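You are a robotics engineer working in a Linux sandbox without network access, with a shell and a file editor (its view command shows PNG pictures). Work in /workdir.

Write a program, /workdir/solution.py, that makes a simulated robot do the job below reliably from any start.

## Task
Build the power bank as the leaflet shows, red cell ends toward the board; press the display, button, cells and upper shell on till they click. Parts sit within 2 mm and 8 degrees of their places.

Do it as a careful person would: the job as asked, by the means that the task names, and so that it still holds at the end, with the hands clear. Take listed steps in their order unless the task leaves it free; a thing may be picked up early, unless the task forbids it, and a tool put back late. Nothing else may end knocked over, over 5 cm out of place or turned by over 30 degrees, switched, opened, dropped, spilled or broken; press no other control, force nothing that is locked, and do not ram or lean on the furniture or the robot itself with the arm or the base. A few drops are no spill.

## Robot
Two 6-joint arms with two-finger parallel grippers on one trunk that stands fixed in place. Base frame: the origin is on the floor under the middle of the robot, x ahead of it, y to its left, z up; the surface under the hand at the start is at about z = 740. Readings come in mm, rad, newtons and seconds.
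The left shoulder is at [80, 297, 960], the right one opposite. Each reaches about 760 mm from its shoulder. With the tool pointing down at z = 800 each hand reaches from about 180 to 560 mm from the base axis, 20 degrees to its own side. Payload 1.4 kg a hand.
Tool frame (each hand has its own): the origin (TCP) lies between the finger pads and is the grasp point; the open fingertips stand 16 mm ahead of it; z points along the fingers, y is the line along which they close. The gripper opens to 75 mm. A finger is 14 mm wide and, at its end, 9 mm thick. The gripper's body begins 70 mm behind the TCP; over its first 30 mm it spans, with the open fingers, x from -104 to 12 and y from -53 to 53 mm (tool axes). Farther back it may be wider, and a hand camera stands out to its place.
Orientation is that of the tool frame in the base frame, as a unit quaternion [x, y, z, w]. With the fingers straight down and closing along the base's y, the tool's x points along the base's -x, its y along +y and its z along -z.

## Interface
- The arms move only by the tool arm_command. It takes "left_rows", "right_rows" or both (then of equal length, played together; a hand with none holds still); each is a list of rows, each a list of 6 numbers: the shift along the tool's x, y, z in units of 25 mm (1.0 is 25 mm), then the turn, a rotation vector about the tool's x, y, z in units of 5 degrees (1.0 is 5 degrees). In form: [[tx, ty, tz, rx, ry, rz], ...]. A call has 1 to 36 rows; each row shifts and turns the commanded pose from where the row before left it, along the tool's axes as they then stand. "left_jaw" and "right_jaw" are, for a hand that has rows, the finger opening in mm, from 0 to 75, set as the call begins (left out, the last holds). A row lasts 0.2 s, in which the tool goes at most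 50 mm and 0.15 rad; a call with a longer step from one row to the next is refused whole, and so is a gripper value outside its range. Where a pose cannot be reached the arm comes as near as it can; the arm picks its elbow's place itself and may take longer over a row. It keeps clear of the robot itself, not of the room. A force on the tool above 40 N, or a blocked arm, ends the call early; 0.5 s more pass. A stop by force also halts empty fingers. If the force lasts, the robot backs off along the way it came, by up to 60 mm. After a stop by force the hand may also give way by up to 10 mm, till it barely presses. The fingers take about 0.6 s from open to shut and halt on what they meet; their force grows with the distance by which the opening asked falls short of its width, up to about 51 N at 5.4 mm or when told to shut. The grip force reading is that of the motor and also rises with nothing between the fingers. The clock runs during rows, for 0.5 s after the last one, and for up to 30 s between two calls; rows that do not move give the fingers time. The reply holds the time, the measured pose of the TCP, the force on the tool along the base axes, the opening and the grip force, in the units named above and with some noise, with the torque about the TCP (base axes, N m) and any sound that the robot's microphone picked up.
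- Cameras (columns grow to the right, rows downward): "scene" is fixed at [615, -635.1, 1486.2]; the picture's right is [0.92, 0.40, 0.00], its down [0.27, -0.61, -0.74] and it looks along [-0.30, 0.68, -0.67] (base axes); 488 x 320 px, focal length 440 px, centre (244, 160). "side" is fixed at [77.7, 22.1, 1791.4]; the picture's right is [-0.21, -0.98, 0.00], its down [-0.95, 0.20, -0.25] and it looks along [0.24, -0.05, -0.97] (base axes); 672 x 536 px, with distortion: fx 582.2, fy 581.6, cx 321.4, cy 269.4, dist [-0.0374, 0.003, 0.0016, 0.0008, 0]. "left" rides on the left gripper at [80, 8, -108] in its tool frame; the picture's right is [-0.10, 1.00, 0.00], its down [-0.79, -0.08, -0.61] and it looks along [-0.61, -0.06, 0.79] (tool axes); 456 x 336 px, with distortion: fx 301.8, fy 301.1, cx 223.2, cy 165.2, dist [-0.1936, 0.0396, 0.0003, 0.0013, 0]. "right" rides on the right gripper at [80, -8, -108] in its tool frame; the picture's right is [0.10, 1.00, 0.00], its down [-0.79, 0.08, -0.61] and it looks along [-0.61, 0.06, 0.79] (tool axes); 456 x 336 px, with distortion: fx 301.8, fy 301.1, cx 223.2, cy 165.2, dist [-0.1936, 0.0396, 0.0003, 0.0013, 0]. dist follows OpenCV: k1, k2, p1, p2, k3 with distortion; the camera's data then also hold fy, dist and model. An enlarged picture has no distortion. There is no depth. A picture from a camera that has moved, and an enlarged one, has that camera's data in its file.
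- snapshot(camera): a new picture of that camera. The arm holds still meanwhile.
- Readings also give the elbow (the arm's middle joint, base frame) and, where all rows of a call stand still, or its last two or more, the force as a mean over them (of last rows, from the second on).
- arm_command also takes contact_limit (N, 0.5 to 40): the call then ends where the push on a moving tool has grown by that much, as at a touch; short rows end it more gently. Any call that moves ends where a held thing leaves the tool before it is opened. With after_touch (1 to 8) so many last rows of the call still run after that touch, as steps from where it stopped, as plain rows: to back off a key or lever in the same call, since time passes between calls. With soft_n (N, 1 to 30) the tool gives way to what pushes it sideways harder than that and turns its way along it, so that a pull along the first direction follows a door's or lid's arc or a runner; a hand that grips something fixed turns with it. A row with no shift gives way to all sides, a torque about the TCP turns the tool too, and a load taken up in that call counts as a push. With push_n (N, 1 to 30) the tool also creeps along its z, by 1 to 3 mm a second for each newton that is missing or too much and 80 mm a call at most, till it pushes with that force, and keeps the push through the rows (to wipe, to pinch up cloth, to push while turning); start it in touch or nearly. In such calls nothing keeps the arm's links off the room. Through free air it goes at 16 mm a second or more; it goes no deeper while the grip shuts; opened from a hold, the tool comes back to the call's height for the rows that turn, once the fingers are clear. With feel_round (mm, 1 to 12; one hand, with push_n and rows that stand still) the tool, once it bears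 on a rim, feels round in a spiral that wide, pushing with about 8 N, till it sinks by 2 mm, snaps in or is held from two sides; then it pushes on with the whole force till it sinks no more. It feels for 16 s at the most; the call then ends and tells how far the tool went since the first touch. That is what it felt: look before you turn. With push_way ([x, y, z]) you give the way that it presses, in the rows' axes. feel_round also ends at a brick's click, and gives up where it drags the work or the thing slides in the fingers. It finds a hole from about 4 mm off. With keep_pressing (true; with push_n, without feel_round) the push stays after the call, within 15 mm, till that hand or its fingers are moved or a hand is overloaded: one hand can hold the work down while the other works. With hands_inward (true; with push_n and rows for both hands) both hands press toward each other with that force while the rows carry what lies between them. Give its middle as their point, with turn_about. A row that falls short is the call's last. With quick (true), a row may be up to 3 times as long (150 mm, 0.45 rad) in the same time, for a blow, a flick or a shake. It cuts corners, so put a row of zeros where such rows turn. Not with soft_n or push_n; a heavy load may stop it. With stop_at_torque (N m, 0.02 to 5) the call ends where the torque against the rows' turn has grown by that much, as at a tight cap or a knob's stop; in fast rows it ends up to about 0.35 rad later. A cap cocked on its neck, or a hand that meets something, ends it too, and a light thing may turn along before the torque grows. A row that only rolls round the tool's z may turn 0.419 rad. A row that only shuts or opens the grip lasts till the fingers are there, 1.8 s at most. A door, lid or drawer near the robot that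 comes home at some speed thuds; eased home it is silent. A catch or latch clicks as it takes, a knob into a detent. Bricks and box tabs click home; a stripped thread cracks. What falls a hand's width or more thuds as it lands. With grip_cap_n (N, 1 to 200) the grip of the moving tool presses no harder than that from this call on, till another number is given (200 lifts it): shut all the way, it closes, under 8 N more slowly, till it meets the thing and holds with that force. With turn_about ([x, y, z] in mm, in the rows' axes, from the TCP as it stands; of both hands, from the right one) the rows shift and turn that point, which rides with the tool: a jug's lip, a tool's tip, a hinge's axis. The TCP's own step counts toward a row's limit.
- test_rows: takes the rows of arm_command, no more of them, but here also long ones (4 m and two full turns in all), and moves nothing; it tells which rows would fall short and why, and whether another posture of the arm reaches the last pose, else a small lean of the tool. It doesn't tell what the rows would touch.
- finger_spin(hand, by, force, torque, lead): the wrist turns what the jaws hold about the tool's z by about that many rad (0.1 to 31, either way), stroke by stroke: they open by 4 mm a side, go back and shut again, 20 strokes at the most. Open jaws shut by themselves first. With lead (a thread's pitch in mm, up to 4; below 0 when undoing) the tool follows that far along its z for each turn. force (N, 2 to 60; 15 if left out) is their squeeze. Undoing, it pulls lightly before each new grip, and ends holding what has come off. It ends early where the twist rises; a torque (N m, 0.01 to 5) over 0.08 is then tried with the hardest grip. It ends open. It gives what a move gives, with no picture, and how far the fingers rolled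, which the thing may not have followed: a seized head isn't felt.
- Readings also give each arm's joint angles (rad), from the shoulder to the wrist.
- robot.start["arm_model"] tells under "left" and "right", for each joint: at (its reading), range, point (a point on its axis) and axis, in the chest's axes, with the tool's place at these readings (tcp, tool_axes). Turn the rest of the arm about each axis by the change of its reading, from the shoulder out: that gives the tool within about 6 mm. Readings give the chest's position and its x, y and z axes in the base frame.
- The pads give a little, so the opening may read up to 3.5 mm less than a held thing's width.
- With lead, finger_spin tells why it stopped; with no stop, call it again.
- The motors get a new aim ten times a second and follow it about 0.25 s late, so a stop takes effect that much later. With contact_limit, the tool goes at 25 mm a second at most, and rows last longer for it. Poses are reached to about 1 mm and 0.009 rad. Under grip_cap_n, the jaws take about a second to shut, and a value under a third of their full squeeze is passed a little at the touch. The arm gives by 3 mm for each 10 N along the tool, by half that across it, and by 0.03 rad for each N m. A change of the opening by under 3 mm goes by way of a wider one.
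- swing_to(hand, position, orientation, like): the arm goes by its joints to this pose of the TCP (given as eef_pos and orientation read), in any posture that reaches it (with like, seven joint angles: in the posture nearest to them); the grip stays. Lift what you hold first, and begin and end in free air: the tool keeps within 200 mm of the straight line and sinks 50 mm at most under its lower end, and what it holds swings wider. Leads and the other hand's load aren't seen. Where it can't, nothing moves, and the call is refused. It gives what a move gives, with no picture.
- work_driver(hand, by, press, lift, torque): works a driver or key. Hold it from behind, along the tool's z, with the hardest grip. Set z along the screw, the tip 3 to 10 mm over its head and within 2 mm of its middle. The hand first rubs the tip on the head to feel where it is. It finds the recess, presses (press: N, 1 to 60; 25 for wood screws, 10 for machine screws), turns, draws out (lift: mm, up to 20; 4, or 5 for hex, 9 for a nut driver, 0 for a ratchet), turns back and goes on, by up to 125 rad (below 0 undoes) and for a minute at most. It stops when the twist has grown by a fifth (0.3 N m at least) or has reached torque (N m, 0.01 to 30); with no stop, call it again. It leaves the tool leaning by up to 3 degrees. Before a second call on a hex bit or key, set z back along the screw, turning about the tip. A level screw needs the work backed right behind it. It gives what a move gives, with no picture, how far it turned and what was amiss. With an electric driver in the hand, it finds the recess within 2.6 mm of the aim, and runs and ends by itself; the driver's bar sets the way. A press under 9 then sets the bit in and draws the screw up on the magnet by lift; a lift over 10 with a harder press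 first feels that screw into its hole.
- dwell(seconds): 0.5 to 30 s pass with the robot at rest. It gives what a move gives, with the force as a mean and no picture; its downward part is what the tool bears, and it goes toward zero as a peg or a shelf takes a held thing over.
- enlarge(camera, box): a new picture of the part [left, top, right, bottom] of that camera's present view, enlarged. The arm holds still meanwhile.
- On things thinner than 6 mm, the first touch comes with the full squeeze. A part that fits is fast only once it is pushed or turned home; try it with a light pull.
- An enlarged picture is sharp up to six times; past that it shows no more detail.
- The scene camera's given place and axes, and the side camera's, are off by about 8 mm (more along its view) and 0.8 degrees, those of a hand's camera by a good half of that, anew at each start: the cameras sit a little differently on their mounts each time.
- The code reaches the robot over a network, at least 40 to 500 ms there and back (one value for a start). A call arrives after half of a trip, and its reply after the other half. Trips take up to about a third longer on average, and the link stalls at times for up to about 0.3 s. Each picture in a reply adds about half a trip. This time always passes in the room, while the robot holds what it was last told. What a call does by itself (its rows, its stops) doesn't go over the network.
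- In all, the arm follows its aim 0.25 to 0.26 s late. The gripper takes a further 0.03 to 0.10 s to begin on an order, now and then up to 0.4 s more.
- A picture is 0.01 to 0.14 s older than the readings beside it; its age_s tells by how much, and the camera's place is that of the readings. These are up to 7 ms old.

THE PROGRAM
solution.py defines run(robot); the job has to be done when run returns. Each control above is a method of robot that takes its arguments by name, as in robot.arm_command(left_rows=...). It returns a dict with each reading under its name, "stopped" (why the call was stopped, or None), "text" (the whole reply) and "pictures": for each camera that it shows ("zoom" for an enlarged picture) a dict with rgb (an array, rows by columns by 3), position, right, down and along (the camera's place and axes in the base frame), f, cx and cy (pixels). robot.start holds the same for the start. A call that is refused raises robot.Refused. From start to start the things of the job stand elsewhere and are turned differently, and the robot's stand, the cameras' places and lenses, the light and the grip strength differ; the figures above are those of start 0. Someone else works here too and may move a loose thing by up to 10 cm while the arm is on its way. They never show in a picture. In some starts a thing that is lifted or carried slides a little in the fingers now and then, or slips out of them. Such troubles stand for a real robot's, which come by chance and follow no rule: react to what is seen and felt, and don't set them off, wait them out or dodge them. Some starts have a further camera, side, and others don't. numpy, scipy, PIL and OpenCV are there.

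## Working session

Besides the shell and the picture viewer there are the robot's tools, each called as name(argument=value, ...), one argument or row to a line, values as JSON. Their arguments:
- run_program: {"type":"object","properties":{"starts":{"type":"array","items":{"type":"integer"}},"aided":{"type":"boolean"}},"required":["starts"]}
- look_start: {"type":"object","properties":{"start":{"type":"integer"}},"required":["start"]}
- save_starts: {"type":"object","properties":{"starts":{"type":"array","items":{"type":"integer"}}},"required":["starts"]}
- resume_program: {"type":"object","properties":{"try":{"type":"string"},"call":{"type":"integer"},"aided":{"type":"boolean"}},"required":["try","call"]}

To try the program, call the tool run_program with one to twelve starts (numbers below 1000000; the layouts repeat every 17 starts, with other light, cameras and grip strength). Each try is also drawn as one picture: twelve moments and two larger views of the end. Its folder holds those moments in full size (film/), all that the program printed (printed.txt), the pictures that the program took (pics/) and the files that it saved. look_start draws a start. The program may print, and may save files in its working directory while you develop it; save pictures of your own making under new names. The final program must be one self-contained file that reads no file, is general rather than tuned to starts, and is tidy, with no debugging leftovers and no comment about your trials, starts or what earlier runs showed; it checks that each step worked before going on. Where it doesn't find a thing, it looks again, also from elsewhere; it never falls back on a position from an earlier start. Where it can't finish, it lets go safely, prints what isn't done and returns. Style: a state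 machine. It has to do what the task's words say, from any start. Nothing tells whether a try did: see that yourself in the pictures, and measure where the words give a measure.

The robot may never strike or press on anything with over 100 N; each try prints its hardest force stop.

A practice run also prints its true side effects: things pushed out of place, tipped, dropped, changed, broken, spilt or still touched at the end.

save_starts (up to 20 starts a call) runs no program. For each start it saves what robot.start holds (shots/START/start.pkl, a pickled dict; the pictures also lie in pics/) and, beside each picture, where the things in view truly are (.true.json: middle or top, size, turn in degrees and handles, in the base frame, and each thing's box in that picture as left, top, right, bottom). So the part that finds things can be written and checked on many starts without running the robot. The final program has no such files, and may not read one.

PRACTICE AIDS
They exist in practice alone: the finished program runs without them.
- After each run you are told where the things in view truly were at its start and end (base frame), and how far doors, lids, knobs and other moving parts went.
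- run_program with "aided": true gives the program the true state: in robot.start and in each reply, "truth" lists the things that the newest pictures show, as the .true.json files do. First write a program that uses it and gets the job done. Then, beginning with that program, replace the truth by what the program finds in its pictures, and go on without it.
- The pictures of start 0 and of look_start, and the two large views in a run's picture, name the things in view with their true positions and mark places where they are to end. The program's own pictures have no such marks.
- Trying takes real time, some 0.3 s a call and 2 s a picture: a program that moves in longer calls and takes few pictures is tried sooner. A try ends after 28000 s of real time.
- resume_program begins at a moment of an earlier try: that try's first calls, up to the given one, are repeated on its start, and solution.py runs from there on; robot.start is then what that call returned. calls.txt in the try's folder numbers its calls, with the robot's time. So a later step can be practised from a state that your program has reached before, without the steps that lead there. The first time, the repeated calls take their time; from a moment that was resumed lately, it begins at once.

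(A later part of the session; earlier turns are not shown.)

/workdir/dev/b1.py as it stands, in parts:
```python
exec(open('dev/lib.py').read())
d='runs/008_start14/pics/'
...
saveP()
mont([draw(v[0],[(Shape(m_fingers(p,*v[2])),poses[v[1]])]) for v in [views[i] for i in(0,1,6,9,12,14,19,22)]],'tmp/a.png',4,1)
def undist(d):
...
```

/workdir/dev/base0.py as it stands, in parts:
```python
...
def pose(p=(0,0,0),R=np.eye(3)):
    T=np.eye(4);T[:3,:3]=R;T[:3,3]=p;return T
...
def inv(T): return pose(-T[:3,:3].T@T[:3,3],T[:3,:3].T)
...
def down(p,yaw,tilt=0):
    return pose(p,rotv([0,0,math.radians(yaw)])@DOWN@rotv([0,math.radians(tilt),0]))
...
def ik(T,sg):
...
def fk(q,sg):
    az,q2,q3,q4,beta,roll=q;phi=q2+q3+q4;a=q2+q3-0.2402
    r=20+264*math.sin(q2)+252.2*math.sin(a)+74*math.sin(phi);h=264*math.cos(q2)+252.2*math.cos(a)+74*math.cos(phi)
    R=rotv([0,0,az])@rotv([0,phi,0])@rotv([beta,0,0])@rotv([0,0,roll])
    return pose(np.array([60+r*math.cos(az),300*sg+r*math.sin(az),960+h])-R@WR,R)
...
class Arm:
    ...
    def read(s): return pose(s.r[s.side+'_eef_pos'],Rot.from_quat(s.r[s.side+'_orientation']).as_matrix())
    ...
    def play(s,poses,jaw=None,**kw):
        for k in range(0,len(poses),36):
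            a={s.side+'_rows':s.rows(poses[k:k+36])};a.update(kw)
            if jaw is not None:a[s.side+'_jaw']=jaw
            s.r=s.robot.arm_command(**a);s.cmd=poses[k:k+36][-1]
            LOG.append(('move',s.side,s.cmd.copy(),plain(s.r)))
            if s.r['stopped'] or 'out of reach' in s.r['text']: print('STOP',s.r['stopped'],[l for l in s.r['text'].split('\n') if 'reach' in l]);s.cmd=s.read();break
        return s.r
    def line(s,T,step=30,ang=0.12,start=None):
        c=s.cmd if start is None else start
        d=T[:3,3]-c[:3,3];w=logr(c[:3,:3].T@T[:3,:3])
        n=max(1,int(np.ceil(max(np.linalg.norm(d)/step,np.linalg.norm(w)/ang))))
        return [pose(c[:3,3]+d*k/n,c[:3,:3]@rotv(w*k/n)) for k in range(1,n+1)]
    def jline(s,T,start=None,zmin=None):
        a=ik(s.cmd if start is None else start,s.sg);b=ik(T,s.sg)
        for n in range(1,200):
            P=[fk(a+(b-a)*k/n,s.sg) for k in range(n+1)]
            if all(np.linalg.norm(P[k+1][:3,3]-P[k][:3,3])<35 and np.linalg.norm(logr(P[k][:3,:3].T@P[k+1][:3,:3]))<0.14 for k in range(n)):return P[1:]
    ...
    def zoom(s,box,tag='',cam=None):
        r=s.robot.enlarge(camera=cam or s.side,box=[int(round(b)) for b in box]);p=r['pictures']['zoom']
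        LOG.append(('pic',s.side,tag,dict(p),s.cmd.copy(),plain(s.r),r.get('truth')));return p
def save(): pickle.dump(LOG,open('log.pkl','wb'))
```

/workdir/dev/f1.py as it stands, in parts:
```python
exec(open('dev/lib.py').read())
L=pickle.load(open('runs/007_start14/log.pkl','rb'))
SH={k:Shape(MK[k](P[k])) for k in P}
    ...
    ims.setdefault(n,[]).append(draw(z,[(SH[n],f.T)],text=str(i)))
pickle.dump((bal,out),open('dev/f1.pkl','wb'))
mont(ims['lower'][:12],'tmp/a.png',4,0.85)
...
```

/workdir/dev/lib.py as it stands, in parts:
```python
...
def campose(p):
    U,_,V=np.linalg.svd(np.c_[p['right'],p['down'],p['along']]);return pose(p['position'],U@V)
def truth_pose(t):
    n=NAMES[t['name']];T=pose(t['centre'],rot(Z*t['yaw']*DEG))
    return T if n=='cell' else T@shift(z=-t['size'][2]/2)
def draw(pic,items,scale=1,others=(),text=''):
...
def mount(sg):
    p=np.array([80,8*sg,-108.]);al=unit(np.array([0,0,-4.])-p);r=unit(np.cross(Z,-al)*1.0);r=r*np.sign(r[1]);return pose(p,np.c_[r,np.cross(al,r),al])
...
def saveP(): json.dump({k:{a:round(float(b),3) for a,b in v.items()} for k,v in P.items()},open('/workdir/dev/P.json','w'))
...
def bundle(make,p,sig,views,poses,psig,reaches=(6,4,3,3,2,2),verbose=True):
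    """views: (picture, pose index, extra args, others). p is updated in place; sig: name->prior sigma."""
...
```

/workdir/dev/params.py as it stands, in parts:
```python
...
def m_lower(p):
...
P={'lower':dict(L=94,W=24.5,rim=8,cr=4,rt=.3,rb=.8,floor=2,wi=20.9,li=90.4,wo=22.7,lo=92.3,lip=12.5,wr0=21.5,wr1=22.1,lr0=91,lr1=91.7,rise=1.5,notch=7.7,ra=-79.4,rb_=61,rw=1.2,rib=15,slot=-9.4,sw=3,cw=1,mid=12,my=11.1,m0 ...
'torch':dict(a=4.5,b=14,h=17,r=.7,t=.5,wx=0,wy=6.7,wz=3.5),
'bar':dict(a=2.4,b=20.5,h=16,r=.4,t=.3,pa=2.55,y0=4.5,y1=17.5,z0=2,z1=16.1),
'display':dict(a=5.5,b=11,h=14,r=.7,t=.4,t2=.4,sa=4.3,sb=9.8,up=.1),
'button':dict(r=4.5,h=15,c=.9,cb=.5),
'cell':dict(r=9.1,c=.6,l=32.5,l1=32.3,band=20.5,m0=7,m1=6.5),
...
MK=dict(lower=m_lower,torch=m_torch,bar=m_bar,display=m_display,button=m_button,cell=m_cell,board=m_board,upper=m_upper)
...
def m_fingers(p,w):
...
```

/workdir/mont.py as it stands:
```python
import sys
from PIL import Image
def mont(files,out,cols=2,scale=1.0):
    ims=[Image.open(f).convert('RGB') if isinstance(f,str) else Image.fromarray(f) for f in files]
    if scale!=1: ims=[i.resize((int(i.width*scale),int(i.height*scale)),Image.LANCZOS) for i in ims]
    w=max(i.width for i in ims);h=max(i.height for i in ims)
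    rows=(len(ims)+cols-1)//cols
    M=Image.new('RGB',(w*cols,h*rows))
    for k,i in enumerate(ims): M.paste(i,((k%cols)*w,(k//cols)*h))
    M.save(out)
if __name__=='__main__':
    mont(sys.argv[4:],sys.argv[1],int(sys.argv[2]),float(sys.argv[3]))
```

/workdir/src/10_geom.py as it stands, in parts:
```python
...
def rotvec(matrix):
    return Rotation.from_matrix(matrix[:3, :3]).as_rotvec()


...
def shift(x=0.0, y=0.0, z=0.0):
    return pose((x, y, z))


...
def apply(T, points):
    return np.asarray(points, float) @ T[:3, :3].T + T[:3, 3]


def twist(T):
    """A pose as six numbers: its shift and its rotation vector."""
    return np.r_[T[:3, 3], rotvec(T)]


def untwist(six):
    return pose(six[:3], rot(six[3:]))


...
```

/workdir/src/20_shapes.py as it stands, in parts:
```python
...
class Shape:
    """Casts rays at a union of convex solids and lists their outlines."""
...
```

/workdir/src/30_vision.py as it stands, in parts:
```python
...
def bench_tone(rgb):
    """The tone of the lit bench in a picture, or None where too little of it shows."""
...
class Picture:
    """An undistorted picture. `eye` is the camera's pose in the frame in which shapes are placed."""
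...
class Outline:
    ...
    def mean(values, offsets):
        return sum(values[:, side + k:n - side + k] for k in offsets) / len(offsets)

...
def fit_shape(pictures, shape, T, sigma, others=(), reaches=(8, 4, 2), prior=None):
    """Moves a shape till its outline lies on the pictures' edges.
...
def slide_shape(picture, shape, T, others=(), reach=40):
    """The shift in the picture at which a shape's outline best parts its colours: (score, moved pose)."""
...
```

```bash
cd /workdir && cat > dev/b2.py <<'EOF'
exec(open('dev/lib.py').read())
L=pickle.load(open('runs/007_start14/log.pkl','rb'))
bal,out=pickle.load(open('dev/f1.pkl','rb'))
MT={'left':untwist(np.array([2.78,3.61,-7.07,-.21*DEG,1.26*DEG,-.21*DEG])),'right':untwist(np.array([-.74,4.8,2.94,0,.33*DEG,.08*DEG]))}
fs=m_fingers(P['fingers'],75);FS=Shape([(UNKNOWN,x) for _,x in fs])
SIG={'lower':dict(W=.2,rim=1,cr=1.5,floor=.5,wi=.5,wo=.5,lo=.5,lip=1,wr0=.3,wr1=.3,lr0=.3,lr1=.3,notch=1,rib=.2,my=.5,m0=1,p0=1,pitch=1,mw=.5,ml=.5,pw=.5,pl=.5),
'torch':dict(a=.15,b=.05,h=.15,r=.5,t=.3,wx=1,wy=1,wz=1),
'bar':dict(a=.2,b=.1,h=.15,r=.3,t=.3,pa=.2,y0=1,y1=1,z0=1,z1=.2),
'display':dict(a=.15,b=.1,h=.15,r=.5,t=.3,t2=.3,sa=.5,sb=.5,up=.2),
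'button':dict(r=.1,h=.1,c=.4,cb=.4),
'cell':dict(r=.2,c=.4,l=.1,l1=.2,band=1,m0=1,m1=1),
'board':dict(a=.2,b=.15,t=.3,u0=1,u1=1,uy=.5,uz=.3,hx=1,hy=1,ha=.5,hb=1,hz=1,hc=.4,hr=.5,sx=1,sy=1,sa=.5,sz=1,sr=.4,sr2=.5,st=.5,sc=.5),
'upper':dict(W=.2,h=.3,cr=1.5,t=.4,b=.3,r=.5,ox=1,oy=1,wx=1,wy=1,wa=1,wb=1)}
ims=[];res=[]
for n in sys.argv[1:]:
    views=[];poses=[];idx=[]
    for m,i,T in out:
        if m!=n:continue
        e=L[i];eye=campose(e[3]);sg=1 if e[1]=='left' else -1
        oth=[(FS,eye@inv(mount(sg))@MT[e[1]])]
        views+=[(Picture(L[i-1][3],bal[e[1]],eye),len(poses),(),oth),(Picture(e[3],bal[e[1]],eye),len(poses),(),oth)];poses.append(T);idx.append(i)
    ps=[5,5,5,.1,.1,.1]
    print(n);poses=bundle(MK[n],P[n],SIG[n],views,poses,ps,reaches=(8,6,4,3,3,2,2))
    out=[(m,i,poses[idx.index(i)] if m==n else T) for m,i,T in out]
    sh=Shape(MK[n](P[n]))
    k=12 if n=='lower' else 2
    ims+=[draw(v[0],[(sh,poses[v[1]])],others=v[3]) for v in views[1::2]][:k]
saveP();pickle.dump((bal,out),open('dev/f1.pkl','wb'))
mont(ims,'tmp/a.png',4,.9)
EOF
python3 dev/b2.py lower
```

```text
lower
support 0.91 rms 0.26 W=24.35(0.03) rim=7.27(0.13) cr=3.72(0.19) floor=2.54(0.10) wi=20.48(0.12) wo=22.37(0.24) lo=91.91(0.23) lip=11.54(0.14) wr0=21.20(0.15) wr1=22.02(0.08) lr0=90.99(0.30) lr1=91.56(0.14) notch=7.79(0.15) rib=15.08(0.12) my=11.08(0.02) m0=-69.12(0.07) p0=-23.13(0.06) pitch=71.78(0.05) mw=1.45(0.01) ml=5.46(0.03) pw=1.65(0.01) pl=5.94(0.02)
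```

View /workdir/tmp/a.png

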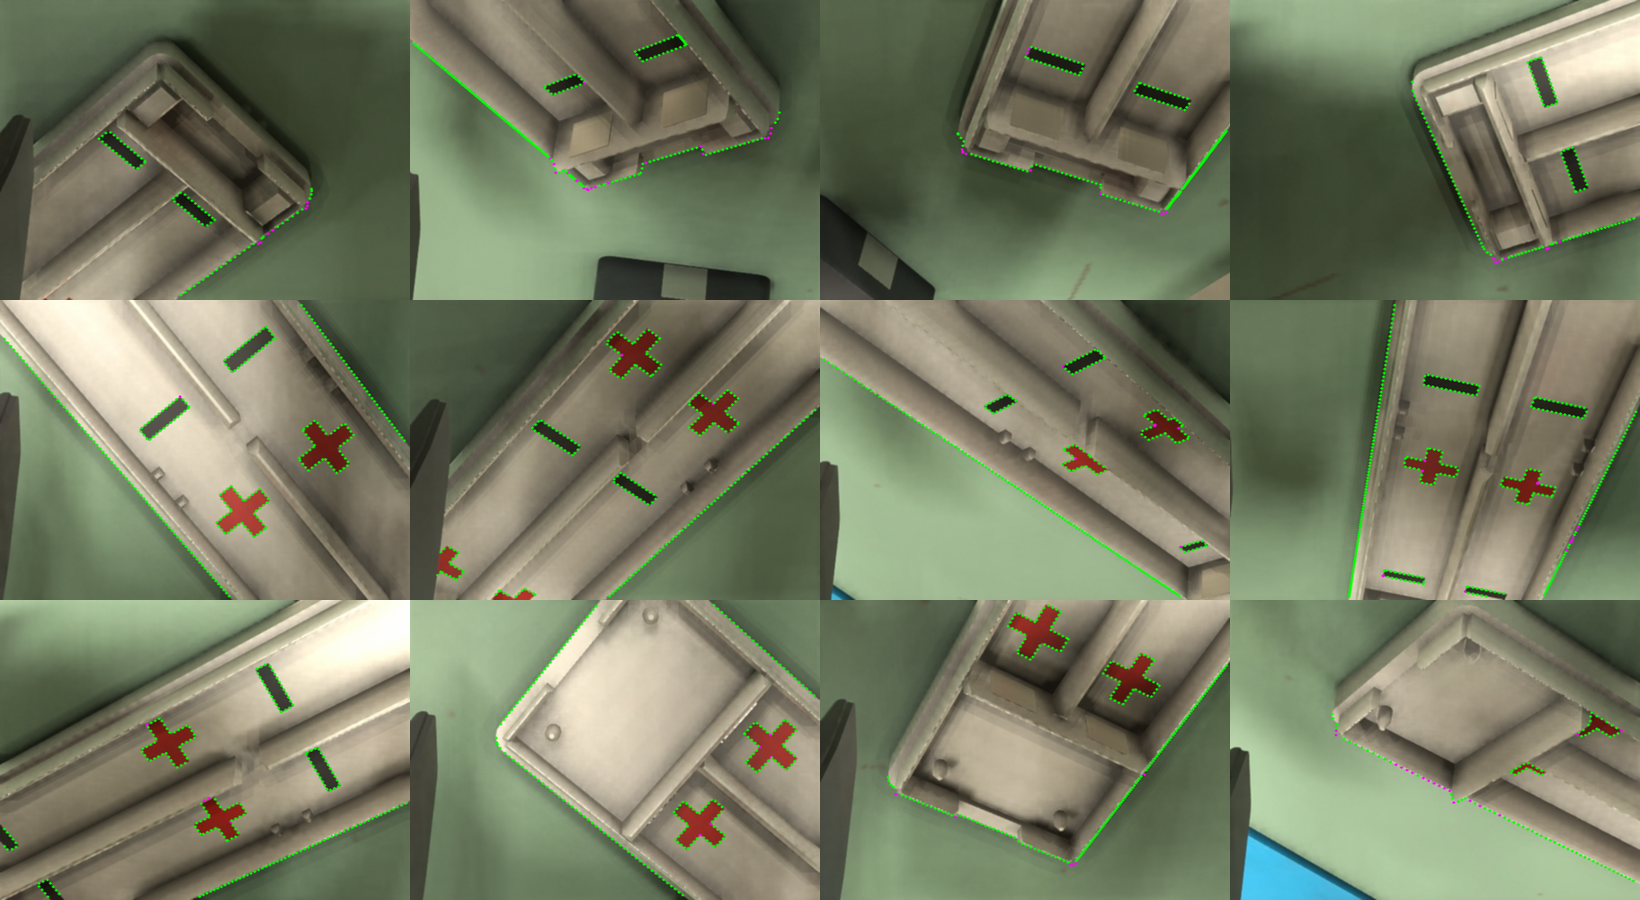

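```bash
cd /workdir && rm -f tmp/* && python3 dev/b2.py torch bar display button cell board upper && cat > dev/a3.py <<'EOF'
exec(open('dev/lib.py').read())
B={};exec(open('dev/base0.py').read(),B)
L=pickle.load(open('runs/009_start14/log.pkl','rb'))
pics=[e for e in L if e[0]=='pic']
def qread(r,side='right',sg=-1):
    a=r[side+'_joint angles'];return np.array([-sg*a[0],a[1],a[3],a[4],-sg*(a[5]-math.pi/2),-sg*a[6]])
MT=untwist(np.array([-.74,4.8,2.94,0,.33*DEG,.08*DEG]));eye=inv(MT)@mount(-1)
FS=Shape([(UNKNOWN,x) for _,x in m_fingers(P['fingers'],75)]);oth=[(FS,np.eye(4))]
sh=Shape(m_lower(P['lower']));bal=bench_tone(pics[0][3]['rgb'])
S=pose((277,0,740),rot(Z*-75*DEG))
T=inv(B['fk'](qread(pics[0][5]),-1))@S;p=Picture(pics[0][3],bal,eye)
s,T=slide_shape(p,sh,T,oth,reach=30);f=fit_shape([p],sh,T,[5,5,5,.1,.1,.1],oth,reaches=(10,8,6,4,3,2));T=f.T;print(f.support)
out=[];prev=B['fk'](qread(pics[0][5]),-1)
for e in pics[1:]:
    R=B['fk'](qread(e[5]),-1);p=Picture(e[3],bal,eye)
    f=fit_shape([p],sh,inv(R)@prev@T,[5,5,5,.1,.1,.1],oth,reaches=(8,4,2,2));T=f.T;prev=R
    out.append((e[2],e[4],R,S@inv(T),f.support))
pickle.dump(out,open('dev/a3.pkl','wb'))
c0,r0,t0=out[0][1:4]
for tag,c,r,t,su in out[:28]+out[56:84]+out[-3:]:
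    print(tag.ljust(9),'%.2f'%su,'cmd',np.round(c[:3,3]-c0[:3,3],1),'read',np.round(r[:3,3]-r0[:3,3],1),'true',np.round(t[:3,3]-t0[:3,3],1),np.round(rotvec(t@inv(t0))*1000),np.round(rotvec(r@inv(r0))*1000))
EOF
python3 dev/a3.py
```

```text
torch
support 0.88 rms 0.27 a=4.48(0.03) b=13.98(0.05) h=17.08(0.11) r=0.76(0.07) t=0.46(0.06) wx=-0.53(0.08) wy=7.07(0.05) wz=3.42(0.12)
bar
support 0.80 rms 0.25 a=2.46(0.04) b=20.48(0.09) h=15.95(0.13) r=0.44(0.10) t=0.26(0.12) pa=2.64(0.03) y0=5.17(0.06) y1=17.31(0.09) z0=2.92(0.09) z1=16.20(0.10)
display
support 0.88 rms 0.32 a=5.49(0.05) b=10.94(0.07) h=14.11(0.13) r=0.76(0.08) t=0.04(0.16) t2=0.01(0.21) sa=4.63(0.04) sb=9.50(0.07) up=0.12(0.13)
button
support 0.97 rms 0.35 r=4.44(0.04) h=15.05(0.10) c=0.54(0.21) cb=0.06(0.23)
cell
support 0.73 rms 0.38 r=9.23(0.04) c=0.76(0.10) l=32.50(0.10) l1=32.26(0.19) band=21.09(0.18) m0=6.16(0.23) m1=7.12(0.09)
board
support 0.87 rms 0.33 a=13.57(0.08) b=19.94(0.11) t=1.38(0.06) u0=0.08(0.04) u1=13.60(0.09) uy=6.95(0.05) uz=8.17(0.07) hx=-7.22(0.05) hy=-6.94(0.06) ha=2.55(0.03) hb=8.00(0.06) hz=5.25(0.15) hc=0.72(0.13) hr=1.06(0.17) sx=-7.17(0.05) sy=13.01(0.08) sa=3.47(0.04) sz=3.99(0.08) sr=1.96(0.04) sr2=1.15(0.19) st=8.16(0.22) sc=1.60(0.24)
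upper
support 0.85 rms 0.33 W=24.10(0.07) h=16.08(0.25) cr=3.62(0.16) t=-0.08(0.10) b=0.24(0.25) r=5.80(0.50) ox=69.30(1.00) oy=13.00(1.00) wx=69.30(1.00) wy=-7.50(1.00) wa=4.60(1.00) wb=10.00(1.00)
0.9375
dyn/0/1   0.98 cmd [0. 0. 0.] read [0. 0. 0.] true [0. 0. 0.] [0. 0. 0.] [0. 0. 0.]
dyn/0/2   0.97 cmd [-0.6  0.5  0. ] read [-1.4 -0.9 -2.1] true [-1.8 -1.4 -2.2] [-4.  2.  9.] [1. 2. 8.]
dyn/0/3   0.98 cmd [-1.2  1.   0. ] read [-1.4 -0.9 -2.1] true [-1.9 -1.4 -2.3] [-4.  3.  9.] [1. 2. 8.]
dyn/0/4   0.97 cmd [-1.7  1.4  0. ] read [-2.  -0.4 -2.1] true [-2.5 -1.  -2.4] [-5.  3. 11.] [ 1.  2. 10.]
dyn/0/5   0.98 cmd [-2.3  1.9  0. ] read [-2.6  0.  -2.1] true [-2.8 -0.8 -2.4] [-5.  3. 12.] [ 1.  2. 12.]
dyn/0/6   0.97 cmd [-2.9  2.4  0. ] read [-3.8  0.5 -1.8] true [-4.1  0.1 -2.5] [-5.  2. 16.] [ 1.  2. 15.]
dyn/0/7   0.98 cmd [-3.5  2.9  0. ] read [-7.6  1.3 -4.3] true [-8.2  0.3 -5.4] [-7.  4. 24.] [-0.  3. 24.]
dyn/0/8   0.98 cmd [-4.1  3.3  0. ] read [-9.4  0.5 -5.7] true [-9.7  0.1 -6.4] [-9.  5. 25.] [-3.  6. 24.]
dyn/0/7   0.99 cmd [-3.5  2.9  0. ] read [-9.4  0.5 -5.7] true [-9.8  0.1 -6.4] [-9.  5. 25.] [-3.  6. 24.]
dyn/0/6   0.98 cmd [-2.9  2.4  0. ] read [-8.6  0.3 -6.1] true [-9.9  0.  -6.5] [-9.  5. 26.] [-3.  6. 22.]
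dyn/0/5   0.98 cmd [-2.3  1.9  0. ] read [-8.  -0.3 -6.1] true [-9.9  0.  -6.5] [-9.  5. 26.] [-3.  6. 22.]
dyn/0/4   0.98 cmd [-1.7  1.4  0. ] read [-8.  -0.3 -6.1] true [-9.8  0.1 -6.6] [-8.  5. 26.] [-3.  6. 22.]
dyn/0/3   0.98 cmd [-1.2  1.   0. ] read [-7.4 -0.  -6.1] true [-9.7  0.4 -6.6] [-8.  5. 24.] [-2.  4. 18.]
dyn/0/2   0.99 cmd [-0.6  0.5  0. ] read [-7.7 -0.4 -6.1] true [-9.6  0.4 -6.7] [-8.  5. 24.] [-3.  6. 19.]
dyn/0/1   0.98 cmd [0. 0. 0.] read [-6.8 -0.5 -6.1] true [-9.2 -0.  -6.7] [-7.  5. 23.] [-2.  4. 17.]
dyn/0/0   0.98 cmd [ 0.6 -0.5  0. ] read [-6.2 -1.  -6.1] true [-8.9 -0.3 -6.8] [-7.  4. 21.] [-2.  4. 15.]
dyn/0/-1  0.98 cmd [ 1.2 -1.   0. ] read [-6.2 -1.  -6.1] true [-8.6 -0.6 -6.8] [-8.  5. 20.] [-2.  4. 15.]
dyn/0/-2  0.99 cmd [ 1.7 -1.4  0. ] read [-5.7 -0.4 -6.2] true [-7.9  0.1 -7. ] [-4.  3. 20.] [ 1.  2. 14.]
dyn/0/-3  0.98 cmd [ 2.3 -1.9  0. ] read [-3.  -3.2 -7. ] true [-4.8 -2.5 -7.1] [-5.  3. 12.] [-1.  3.  7.]
dyn/0/-4  0.98 cmd [ 2.9 -2.4  0. ] read [-2.4 -3.8 -7. ] true [-4.3 -3.  -7.1] [-5.  3. 11.] [-1.  3.  7.]
dyn/0/-5  0.96 cmd [ 3.5 -2.9  0. ] read [-2.  -4.5 -6.9] true [-3.8 -3.5 -7.1] [-4.  2. 11.] [-2.  4.  7.]
dyn/0/-6  0.97 cmd [ 4.  -3.4  0. ] read [-0.5 -5.4 -6.9] true [-2.5 -4.5 -7.2] [-4.  5.  6.] [-0.  4.  2.]
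dyn/0/-7  0.98 cmd [ 4.6 -3.9  0. ] read [ 0.4 -5.5 -6.5] true [-1.6 -5.2 -7.1] [-5.  4.  4.] [1. 4. 0.]
dyn/0/-8  0.99 cmd [ 5.2 -4.4  0. ] read [ 1.  -6.  -6.5] true [-1.6 -5.3 -7.1] [-4.  4.  4.] [ 1.  4. -2.]
dyn/0/-6  0.98 cmd [ 4.  -3.4  0. ] read [ 0.4 -5.5 -6.5] true [-1.5 -5.3 -7.1] [-3.  4.  4.] [1. 4. 0.]
dyn/0/-4  0.97 cmd [ 2.9 -2.4  0. ] read [-0.7 -4.8 -6.2] true [-1.5 -5.2 -7.1] [-4.  4.  3.] [1. 2. 4.]
dyn/0/-2  0.98 cmd [ 1.7 -1.4  0. ] read [-1.3 -6.6 -6. ] true [-1.9 -6.  -6.4] [-8.  8.  8.] [-5.  9.  7.]
dyn/0/0   0.98 cmd [ 0.6 -0.5  0. ] read [-1.7 -5.5 -6.1] true [-2.  -5.9 -6.4] [-8.  8.  8.] [-5.  7.  8.]
dyn/2/1   0.97 cmd [-0.2 -1.3 -0.5] read [-4.1 -1.2 -6.9] true [-5.1 -1.5 -7.3] [-7.  7. 11.] [-2.  6. 10.]
dyn/2/2   0.99 cmd [-0.9 -2.1 -1.1] read [-5.2 -2.5 -6.6] true [-6.  -2.5 -7.1] [-11.  11.  12.] [-8. 11. 10.]
dyn/2/3   0.98 cmd [-1.7 -2.9 -1.6] read [-5.2 -3.5 -6.9] true [-6.4 -2.9 -7.4] [-12.  11.  11.] [-9. 12.  8.]
dyn/2/4   0.97 cmd [-2.4 -3.7 -2.1] read [-6.5 -3.9 -6.9] true [-7.5 -4.3 -8.2] [-16.  15.  11.] [-11.  14.  10.]
dyn/2/5   0.98 cmd [-3.2 -4.6 -2.6] read [-8.4 -6.3 -9.5] true [ -9.1  -6.2 -10. ] [-20.  17.  13.] [-17.  18.  12.]
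dyn/2/6   0.98 cmd [-3.9 -5.4 -3.1] read [-7.3 -6.2 -8.9] true [ -9.1  -6.2 -10. ] [-19.  17.  13.] [-14.  16.  10.]
dyn/2/7   0.98 cmd [-4.7 -6.2 -3.6] read [-7.7 -6.9 -9.5] true [ -9.5  -6.4 -10.2] [-20.  19.  13.] [-15.  21.   8.]
dyn/2/8   0.99 cmd [-5.5 -7.  -4.2] read [ -9.2  -7.9 -10.1] true [-10.9  -8.  -11.2] [-25.  23.  11.] [-19.  21.   8.]
dyn/2/7   0.96 cmd [-4.7 -6.2 -3.6] read [ -9.4  -9.2 -10.2] true [-11.2  -8.2 -11.2] [-25.  22.  11.] [-23.  25.   6.]
dyn/2/6   0.99 cmd [-3.9 -5.4 -3.1] read [-9.  -7.7 -8.8] true [-10.3  -7.3  -9.5] [-25.  23.  12.] [-22.  24.   8.]
dyn/2/5   0.98 cmd [-3.2 -4.6 -2.6] read [-7.8 -6.4 -7.2] true [-9.  -5.8 -8. ] [-22.  21.  12.] [-19.  22.   8.]
dyn/2/4   0.99 cmd [-2.4 -3.7 -2.1] read [-6.1 -5.6 -5.8] true [-7.9 -4.6 -6.7] [-20.  19.  12.] [-17.  20.   6.]
dyn/2/3   0.97 cmd [-1.7 -2.9 -1.6] read [-5.6 -5.1 -5.5] true [-7.8 -4.4 -6.3] [-19.  18.  12.] [-16.  18.   6.]
dyn/2/2   0.97 cmd [-0.9 -2.1 -1.1] read [-5.6 -5.1 -5.5] true [-7.7 -4.3 -6.3] [-19.  19.  12.] [-16.  18.   6.]
dyn/2/1   0.96 cmd [-0.2 -1.3 -0.5] read [-4.4 -2.7 -4.2] true [-6.2 -2.6 -5.1] [-14.  15.  12.] [-10.  14.   8.]
dyn/2/0   0.98 cmd [ 0.6 -0.5  0. ] read [-4.1 -2.  -3.1] true [-5.5 -2.1 -4.3] [-13.  15.  16.] [-7. 13. 12.]
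dyn/2/-1  0.99 cmd [1.3 0.3 0.5] read [-3.2 -2.2 -3.4] true [-5.5 -2.  -4.3] [-14.  15.  16.] [-7. 13. 10.]
dyn/2/-2  0.98 cmd [2.1 1.1 1.1] read [-2.5 -1.4 -2.9] true [-4.5 -1.  -3.6] [-11.  13.  16.] [-5. 11. 10.]
dyn/2/-3  0.97 cmd [2.8 2.  1.6] read [-0.8 -0.1 -1.6] true [-2.9  0.9 -2.2] [-6.  9. 16.] [-1.  8.  9.]
dyn/2/-4  0.97 cmd [3.6 2.8 2.2] read [-0.6  0.6 -1.2] true [-2.7  1.  -2.1] [-5.  9. 16.] [ 0.  6. 10.]
dyn/2/-5  0.98 cmd [4.3 3.6 2.7] read [-0.6  0.6 -1.2] true [-2.7  1.1 -2. ] [-4.  8. 16.] [ 0.  6. 10.]
dyn/2/-6  0.99 cmd [5.1 4.4 3.3] read [1.4 2.8 0.3] true [-0.9  3.1 -0.5] [ 1.  4. 16.] [ 6.  1. 10.]
dyn/2/-7  0.99 cmd [5.8 5.2 3.8] read [0.5 2.9 0.3] true [-0.8  3.2 -0.4] [ 1.  4. 16.] [ 5.  2. 12.]
dyn/2/-8  0.98 cmd [6.6 6.  4.4] read [2.9 4.4 1.4] true [0.3 4.5 0.5] [ 5.  1. 16.] [11. -3. 10.]
dyn/2/-6  0.99 cmd [5.1 4.4 3.3] read [ 2.6  4.1 -0.7] true [ 0.5  4.7 -1.2] [ 8. -2. 15.] [13. -5. 10.]
dyn/2/-4  0.98 cmd [3.6 2.8 2.2] read [ 0.5  1.7 -3.1] true [-1.5  2.3 -4. ] [ 4.  1. 16.] [ 9.  1. 11.]
dyn/2/-2  0.98 cmd [2.1 1.1 1.1] read [ 0.2  0.8 -4.2] true [-2.   1.6 -4.8] [ 2.  3. 16.] [ 7.  0. 11.]
dyn/2/0   0.98 cmd [ 0.6 -0.5  0. ] read [-0.3  0.2 -4.5] true [-2.3  1.1 -5.1] [ 2.  3. 18.] [ 5.  2. 12.]
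creep/0   0.98 cmd [ 0.6 -0.5  0. ] read [-2.3 -3.7 -6.6] true [-4.6 -2.7 -7.6] [-6. 16. 28.] [-1. 15. 20.]
creep/1   0.98 cmd [ 0.6 -0.5  0. ] read [-2.3 -3.7 -6.6] true [-4.2 -2.6 -7.5] [-5. 15. 27.] [-1. 15. 20.]
creep/2   0.98 cmd [ 0.6 -0.5  0. ] read [-1.8 -3.1 -6.3] true [-3.9 -2.6 -7.3] [-5. 15. 26.] [ 0. 13. 20.]
```

```bash
cd /workdir
cat > dev/e4.py <<'EOF'
def run(robot):
  try:
    A={s:Arm(robot,s) for s in('left','right')}
    l,r=A['left'],A['right'];rng=np.random.default_rng(1)
    l.play(l.jline(down([280,400,980],0)))
    r.play(r.jline(down([300,-10,830],20)));r.play(r.line(down([300,-10,800],20)),jaw=75)
    r.zoom([0,0,456,336],'full');box=[110,0,340,170]
    up=lambda T,h:pose([0,0,h])@T
    for S in range(6):
        for k in range(10):
            T=down(np.array([300,-10,797])+rng.uniform(-2,2,3),20+rng.uniform(-1,1));q=ik(T,-1)
            H=fk(q+rng.uniform(-1,1,6)*[.03,.02,.02,.04,.04,.05],-1)
            r.play(r.line(up(H,10)))
            side=np.array([.025,0,0,0,.04,.05])
            if S==0:
                q0=ik(up(T,25),-1)-side;P=r.line(fk(q0,-1))+[fk(q0,-1)]+[fk(q0+(q-q0)*t,-1) for t in(.25,.5,.75,1)]
            if S==1:
                q1=ik(up(T,25),-1);P=r.line(fk(q1-side,-1))+[fk(q1-side,-1),fk(q1-side/2,-1),fk(q1,-1),fk(q1,-1)]+[up(T,h) for h in(20,15,10,5,0)]
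            if S==2:
                amp=np.array([.02,.02,.025,.03,.035,.04]);P=r.line(T)+[fk(q+amp*(1-i/24)*(-1)**i,-1) for i in range(24)]+[T]
            if S==3:
                amp=np.array([.02,.02,-.025,.03,.035,.04]);P=r.line(T)+[fk(q+amp*(1-i/32)*np.sin(i*math.pi/2+np.array([0,0,1,2,1,2])*math.pi/2),-1) for i in range(32)]+[T]
            if S==4:
                amp=np.array([.02,0,0,0,.035,.04]);P=r.line(up(T,25))+[fk(ik(up(T,25*(1-i/24)),-1)+amp*(1-i/24)*(-1)**(i//2),-1) for i in range(24)]+[T]
            if S==5:
                q0=ik(up(T,25),-1)-side;P=r.line(fk(q0,-1))+[fk(q0,-1)]+[fk(q0+(q-q0)*t,-1) for t in np.linspace(0,1,17)[1:]]
            r.play(P+[T]);r.zoom(box,'%d/a'%S)
            r.play([up(T,-h) for h in(3,6,9,12,12)]);r.zoom(box,'%d/b'%S)
  finally: save()
EOF
cat dev/base0.py dev/e4.py > solution.py
cat > dev/a4.py <<'EOF'
exec(open('dev/lib.py').read())
B={};exec(open('dev/base0.py').read(),B)
L=pickle.load(open(sys.argv[1]+'/log.pkl','rb'))
pics=[e for e in L if e[0]=='pic']
def qread(r,side='right',sg=-1):
    a=r[side+'_joint angles'];return np.array([-sg*a[0],a[1],a[3],a[4],-sg*(a[5]-math.pi/2),-sg*a[6]])
MT=untwist(np.array([-.74,4.8,2.94,0,.33*DEG,.08*DEG]));eye=inv(MT)@mount(-1)
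FS=Shape([(UNKNOWN,x) for _,x in m_fingers(P['fingers'],75)]);oth=[(FS,np.eye(4))]
sh=Shape(m_lower(P['lower']));bal=bench_tone(pics[0][3]['rgb'])
S=pose((277,0,740),rot(Z*-75*DEG))
T=inv(B['fk'](qread(pics[0][5]),-1))@S;p=Picture(pics[0][3],bal,eye)
s,T=slide_shape(p,sh,T,oth,reach=30);f=fit_shape([p],sh,T,[5,5,5,.1,.1,.1],oth,reaches=(10,8,6,4,3,2));T=f.T;print(f.support)
out=[];prev=B['fk'](qread(pics[0][5]),-1)
for e in pics[1:]:
    R=B['fk'](qread(e[5]),-1);p=Picture(e[3],bal,eye)
    f=fit_shape([p],sh,inv(R)@prev@T,[5,5,5,.1,.1,.1],oth,reaches=(12,8,4,2,2));T=f.T;prev=R
    out.append((e[2],e[4],R,S@inv(T),f.support))
pickle.dump(out,open('dev/a4.pkl','wb'))
tip=shift(z=16)
def err(c,t): return np.r_[(t@tip)[:3,3]-(c@tip)[:3,3],rotvec(t@inv(c))*1000]
for tag in sorted(set(o[0] for o in out)):
    E=np.array([err(o[1],o[3]) for o in out if o[0]==tag]);Er=np.array([err(o[2],o[3]) for o in out if o[0]==tag])
    print(tag,'mean',E.mean(0).round(1),'sd',E.std(0),'true-read sd',Er.std(0)[:3],min(o[4] for o in out if o[0]==tag).__round__(2))
    if tag.endswith('a'):Ea=E
    else: print('   b-a mean',(E-Ea).mean(0).round(1),'sd',(E-Ea).std(0))
EOF
```

```text
(no output)
```

run_program(
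  starts=[14],
)

```text
start 14: the program crashed; ended at 118 s after 106 calls; force stops 0; side effects: none; picture: runs/010_start14/film.png
truly, at the start (base frame, mm): white lower shell middle [277.0, 0.0, 747.0], turned -75.0 degrees; black contact bar middle [465.0, -266.0, 748.0], turned 173.0 degrees; yellow torch module middle [327.0, -134.0, 748.0], turned -68.0 degrees; green charger board middle [457.0, -31.0, 747.0], turned -139.0 degrees; blue charge display middle [324.0, -251.0, 747.0], turned 149.0 degrees; red button cap middle [470.0, 275.0, 748.0], turned -52.0 degrees; purple cell middle [510.0, 177.0, 752.0], turned 91.0 degrees; purple cell middle [462.0, -115.0, 752.0], turned 168.0 degrees; purple cell middle [534.0, 236.0, 752.0], turned -2.0 degrees; purple cell middle [414.0, 328.0, 749.0], turned 106.0 degrees; grey upper shell middle [306.0, 238.0, 748.0], turned 67.0 degrees; red banana plug middle [430.0, -378.0, 745.0], turned -90.0 degrees; red test lead middle [320.0, -410.0, 743.0]; leaflet middle [691.0, 32.0, 873.0], turned -90.0 degrees
truly, at the end (base frame, mm): white lower shell middle [277.0, 0.0, 747.0], turned -75.0 degrees; black contact bar middle [465.0, -266.0, 748.0], turned 173.0 degrees; yellow torch module middle [327.0, -134.0, 748.0], turned -68.0 degrees; green charger board middle [457.0, -31.0, 747.0], turned -139.0 degrees; blue charge display middle [324.0, -251.0, 747.0], turned 149.0 degrees; red button cap middle [470.0, 275.0, 748.0], turned -52.0 degrees; purple cell middle [510.0, 177.0, 752.0], turned 91.0 degrees; purple cell middle [462.0, -115.0, 752.0], turned 168.0 degrees; purple cell middle [534.0, 236.0, 752.0], turned -2.0 degrees; purple cell middle [414.0, 328.0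, 749.0], turned 106.0 degrees; grey upper shell middle [306.0, 238.0, 748.0], turned 67.0 degrees; leaflet middle [691.0, 32.0, 873.0], turned -90.0 degrees; red banana plug middle [430.0, -378.0, 745.0], turned -90.0 degrees; red test lead middle [320.0, -410.0, 743.0]
Traceback (most recent call last):
  File "solution.py", line 95, in run
    r.play(P+[T]);r.zoom(box,'%d/a'%S)
    ~~~~~~^^^^^^^
  File "solution.py", line 48, in play
    s.r=s.robot.arm_command(**a);s.cmd=poses[k:k+36][-1]
        ~~~~~~~~~~~~~~~~~~~^^^^^
Refused: row 3 steps farther than a row can; nothing moved
```

```bash
cd /workdir && python3 dev/a4.py runs/010_start14
```

```text
0.9005847953216374
0/a mean [  4.9   9.2   6.4  14.2 -41.5  86.6] sd [0.58 0.29 0.46 2.56 2.49 1.84] true-read sd [0.13 0.27 0.23] 0.98
0/b mean [  4.4   9.5   6.2  11.9 -42.2  86.2] sd [0.51 0.24 0.24 1.83 1.81 1.86] true-read sd [0.25 0.24 0.33] 0.96
   b-a mean [-0.5  0.3 -0.2 -2.3 -0.7 -0.4] sd [0.24 0.32 0.48 1.28 0.91 0.42]
1/a mean [  4.4   9.6   6.6  11.8 -43.1  86. ] sd [0.41 0.27 0.35 1.83 1.76 2.33] true-read sd [0.32 0.14 0.21] 0.97
1/b mean [  4.4   9.8   7.1  11.  -44.6  85.7] sd [0.35 0.3  0.23 1.88 1.84 2.31] true-read sd [0.2  0.18 0.11] 0.97
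   b-a mean [-0.1  0.2  0.5 -0.8 -1.5 -0.3] sd [0.25 0.3  0.43 0.73 0.56 0.27]
```

```bash
cd /workdir && sed -i 's/for S in range(6)/for S in range(2,7)/; s/amp=np.array(\[.02,.02,.025,.03,.035,.04\])/amp=np.array([.016,.016,-.022,.03,.03,.035])/' dev/e4.py && python3 - <<'EOF'
s=open('/workdir/dev/e4.py').read()
s=s.replace("            r.play(P+[T]);","""            if S==6:
                q1=ik(up(T,15),-1);P=r.line(fk(q1-side,-1))+[fk(q1-side,-1)]+[fk(q1-side*t,-1) for t in(.7,.4,.2,0)]+[up(T,h) for h in np.arange(13.5,-.1,-1.5)]
            r.play(P+[T]);""")
open('/workdir/dev/e4.py','w').write(s)
EOF
cat dev/base0.py dev/e4.py > solution.py
```

```text
(no output)
```

run_program(
  starts=[14],
)

```text
start 14: the program ran to its end; ended at 452 s after 254 calls; force stops 0; side effects: none; picture: runs/011_start14/film.png
truly, at the start (base frame, mm): white lower shell middle [277.0, 0.0, 747.0], turned -75.0 degrees; black contact bar middle [465.0, -266.0, 748.0], turned 173.0 degrees; yellow torch module middle [327.0, -134.0, 748.0], turned -68.0 degrees; green charger board middle [457.0, -31.0, 747.0], turned -139.0 degrees; blue charge display middle [324.0, -251.0, 747.0], turned 149.0 degrees; red button cap middle [470.0, 275.0, 748.0], turned -52.0 degrees; purple cell middle [510.0, 177.0, 752.0], turned 91.0 degrees; purple cell middle [462.0, -115.0, 752.0], turned 168.0 degrees; purple cell middle [534.0, 236.0, 752.0], turned -2.0 degrees; purple cell middle [414.0, 328.0, 749.0], turned 106.0 degrees; grey upper shell middle [306.0, 238.0, 748.0], turned 67.0 degrees; red banana plug middle [430.0, -378.0, 745.0], turned -90.0 degrees; red test lead middle [320.0, -410.0, 743.0]; leaflet middle [691.0, 32.0, 873.0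], turned -90.0 degrees
truly, at the end (base frame, mm): white lower shell middle [277.0, 0.0, 747.0], turned -75.0 degrees; black contact bar middle [465.0, -266.0, 748.0], turned 173.0 degrees; yellow torch module middle [327.0, -134.0, 748.0], turned -68.0 degrees; green charger board middle [457.0, -31.0, 747.0], turned -139.0 degrees; blue charge display middle [324.0, -251.0, 747.0], turned 149.0 degrees; red button cap middle [470.0, 275.0, 748.0], turned -52.0 degrees; purple cell middle [510.0, 177.0, 752.0], turned 91.0 degrees; purple cell middle [462.0, -115.0, 752.0], turned 168.0 degrees; purple cell middle [534.0, 236.0, 752.0], turned -2.0 degrees; purple cell middle [414.0, 328.0, 749.0], turned 106.0 degrees; grey upper shell middle [306.0, 238.0, 748.0], turned 67.0 degrees; leaflet middle [691.0, 32.0, 873.0], turned -90.0 degrees; red banana plug middle [430.0, -378.0, 745.0], turned -90.0 degrees; red test lead middle [320.0, -410.0, 743.0]
```

```bash
cd /workdir && python3 dev/a4.py runs/011_start14
```

```text
0.9101796407185628
2/a mean [  1.3   7.5  -1.3  -8.8 -41.   88.3] sd [1.19 1.3  2.24 4.75 3.45 1.59] true-read sd [0.23 0.33 0.22] 0.96
2/b mean [  3.8  10.5   6.5   2.8 -51.1  88.2] sd [0.7  0.79 0.77 3.25 2.48 1.53] true-read sd [0.36 0.17 0.22] 0.97
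   b-a mean [  2.5   2.9   7.8  11.6 -10.2  -0.2] sd [0.56 0.63 2.55 2.31 1.75 0.22]
3/a mean [  0.5   7.5  -1.3  -8.5 -41.2  88.2] sd [0.53 0.63 1.   3.07 3.27 1.39] true-read sd [0.23 0.33 0.25] 0.97
3/b mean [  3.   10.5   7.2   4.1 -52.   87.9] sd [0.4  0.54 0.55 1.87 2.39 1.38] true-read sd [0.28 0.26 0.25] 0.97
   b-a mean [  2.5   2.9   8.5  12.6 -10.8  -0.3] sd [0.49 0.55 1.   2.49 2.09 0.05]
4/a mean [  3.    9.9   6.    3.2 -53.8  87.2] sd [0.43 0.35 0.27 2.06 1.99 1.68] true-read sd [0.2  0.26 0.22] 0.97
4/b mean [  3.   10.1   6.    3.1 -54.4  87.1] sd [0.43 0.19 0.5  2.37 2.06 1.65] true-read sd [0.28 0.29 0.21] 0.98
   b-a mean [ 0.1  0.1 -0.1 -0.2 -0.7 -0. ] sd [0.22 0.26 0.38 0.82 0.77 0.22]
5/a mean [  5.8   5.6   7.7  10.4 -45.   87.9] sd [1.02 1.61 1.47 3.16 2.3  2.41] true-read sd [0.33 0.23 0.24] 0.97
5/b mean [  5.3   6.    7.9   8.4 -46.4  86.8] sd [0.99 1.41 1.09 2.72 1.75 1.54] true-read sd [0.33 0.15 0.18] 0.97
   b-a mean [-0.5  0.4  0.2 -2.  -1.4 -1.1] sd [0.56 0.73 0.78 1.86 1.51 2.65]
6/a mean [  6.3   3.4   7.5   6.  -40.9  86.9] sd [0.29 0.4  0.65 1.28 2.18 2.53] true-read sd [0.31 0.25 0.19] 0.97
6/b mean [  6.9   4.5   9.6   7.4 -46.   86. ] sd [0.3  0.34 0.31 1.6  1.75 2.55] true-read sd [0.26 0.23 0.2 ] 0.97
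   b-a mean [ 0.6  1.1  2.1  1.4 -5.2 -0.8] sd [0.31 0.34 0.71 1.12 1.3  0.22]
```

```bash
cd /workdir
cat > dev/k2.py <<'EOF'
exec(open('dev/lib.py').read())
B={};exec(open('dev/base0.py').read(),B);fk=B['fk']
L=pickle.load(open('runs/007_start14/log.pkl','rb'))
bal,out=pickle.load(open('dev/f1.pkl','rb'))
MT={'left':untwist(np.array([2.78,3.61,-7.07,-.21*DEG,1.26*DEG,-.21*DEG])),'right':untwist(np.array([-.74,4.8,2.94,0,.33*DEG,.08*DEG]))}
def qread(r,side,sg):
    a=r[side+'_joint angles'];return np.array([-sg*a[0],a[1],a[3],a[4],-sg*(a[5]-math.pi/2),-sg*a[6]])
obs=[];TR={}
for n,i,T in out:
    e=L[i];sg=1 if e[1]=='left' else -1;name=e[2].split('/')[0];t=[x for x in L[0][3]['truth']+e[6] if x['name']==name][0]
    if n=='cell': t=dict(t,centre=[510,177,752],yaw=91)
    TR[n]=truth_pose(t)
    obs.append((n,e[1],sg,qread(e[5],e[1],sg),inv(MT[e[1]])@mount(sg)@inv(campose(e[3]))@T))
def grav(q,sg):
    # gravity moment arms of a mass near the hand about each joint
    T=fk(q,sg);c=apply(T,[-30,0,-100]);out=[]
    for j in range(6):
        d=q.copy();d[j]+=1e-4;out.append((apply(fk(d,sg),[-30,0,-100])[2]-c[2])/1e-4)
    return np.array(out)/300
for side in('right','left'):
  O=[o for o in obs if o[1]==side];G=[grav(o[3],o[2]) for o in O]
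  for model in('off','off+sag','off+tool','off+sag+tool','off+sag+tool+gain'):
    def res(x,raw=False):
        r=[]
        for (n,_,sg,q,M),g in zip(O,G):
            d=x[:6]+('sag' in model)*x[6:12]*g+('gain' in model)*x[18:24]*(q-[0,.7,1.6,.8,0,0])
            T=fk(q+d,sg)@untwist(x[12:18]*('tool' in model))@M;e=twist(inv(TR[n])@T)
            w=np.array([1,1,1,60,60,60.])
            if n=='cell':w[3]=0
            if n=='button':w[3:]=0
            if n in('upper',):w*=.1
            r.append(e*w)
        r=np.array(r)
        return r if raw else np.r_[r.ravel(),x/np.r_[[.1]*12,5,5,5,.1,.1,.1,[.05]*6]]
    s=least_squares(res,np.zeros(24),loss='soft_l1');r=res(s.x,True)
    print(side,len(O),model,'mad',np.median(abs(r),0)*1.48,'\n   off',(s.x[:6]*1000).round(),'sag',(s.x[6:12]*1000).round(),'tool',s.x[12:18]*[1,1,1,1e3,1e3,1e3],'gain',(s.x[18:]*1000).round())
EOF
python3 dev/k2.py
```

```text
right 35 off mad [3.37 1.32 2.12 0.87 0.97 0.4 ] 
   off [ 28. -13.  20. -45.  32. -59.] sag [0. 0. 0. 0. 0. 0.] tool [0. 0. 0. 0. 0. 0.] gain [0. 0. 0. 0. 0. 0.]
right 35 off+sag mad [3.75 1.49 1.82 0.92 0.93 0.37] 
   off [ 28. -26.  42. -43.  33. -59.] sag [  0. -13.  35. -39.  47.  -1.] tool [0. 0. 0. 0. 0. 0.] gain [0. 0. 0. 0. 0. 0.]
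right 35 off+tool mad [3.03 1.46 1.71 0.38 0.73 0.32] 
   off [ 28. -12.  25. -55.  31. -39.] sag [ 0. -0.  0.  0. -0. -0.] tool [ -1.25  -0.95  -1.65   7.27  15.19 -19.93] gain [0. 0. 0. 0. 0. 0.]
right 35 off+sag+tool mad [2.87 1.25 1.97 0.37 0.71 0.32] 
   off [ 28. -23.  39. -53.  32. -39.] sag [  0.  -9.  20. -13.  34.  -0.] tool [ -1.28  -0.97  -1.15   7.16  14.84 -19.58] gain [0. 0. 0. 0. 0. 0.]
right 35 off+sag+tool+gain mad [2.31 1.56 1.65 0.44 0.74 0.31] 
   off [ 21. -16.  56. -65.  31. -39.] sag [  0.  -6.  34. -31.  51.   1.] tool [ -1.18  -0.95  -3.85   6.99  15.34 -20.26] gain [ 12. -20. -15.  -2.  12.  -1.]
left 19 off mad [0.61 0.46 0.71 0.   0.22 0.05] 
   off [11.  1. -7. 17. 23. 34.] sag [0. 0. 0. 0. 0. 0.] tool [0. 0. 0. 0. 0. 0.] gain [0. 0. 0. 0. 0. 0.]
left 19 off+sag mad [0.7  0.34 0.49 0.   0.1  0.05] 
   off [ 12.  12. -31.  33.  26.  35.] sag [  0.   0.  -5. -73. 148.   0.] tool [0. 0. 0. 0. 0. 0.] gain [0. 0. 0. 0. 0. 0.]
left 19 off+tool mad [0.63 0.57 1.04 0.   0.1  0.05] 
   off [ 11.   1. -13.  25.  24.  23.] sag [ 0. -0. -0.  0. -0. -0.] tool [ 0.99  0.83  0.88  3.46 16.17  8.13] gain [0. 0. 0. 0. 0. 0.]
left 19 off+sag+tool mad [0.38 0.34 0.37 0.   0.14 0.03] 
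   off [ 12.  -6. -28.  37.  25.  24.] sag [ -0.  -7.  -4. -73.  48.  -0.] tool [ 0.65  0.93  2.58  5.08 15.55  7.33] gain [0. 0. 0. 0. 0. 0.]
left 19 off+sag+tool+gain mad [0.3  0.3  0.43 0.   0.12 0.05] 
   off [  9.   4. -33.  39.  23.  25.] sag [  0.  -3.  -4. -27.   8.  -0.] tool [ 0.8   1.07  1.17  7.92 17.02  5.81] gain [ -8.  -5.  -6. -13.   9.  -4.]
```

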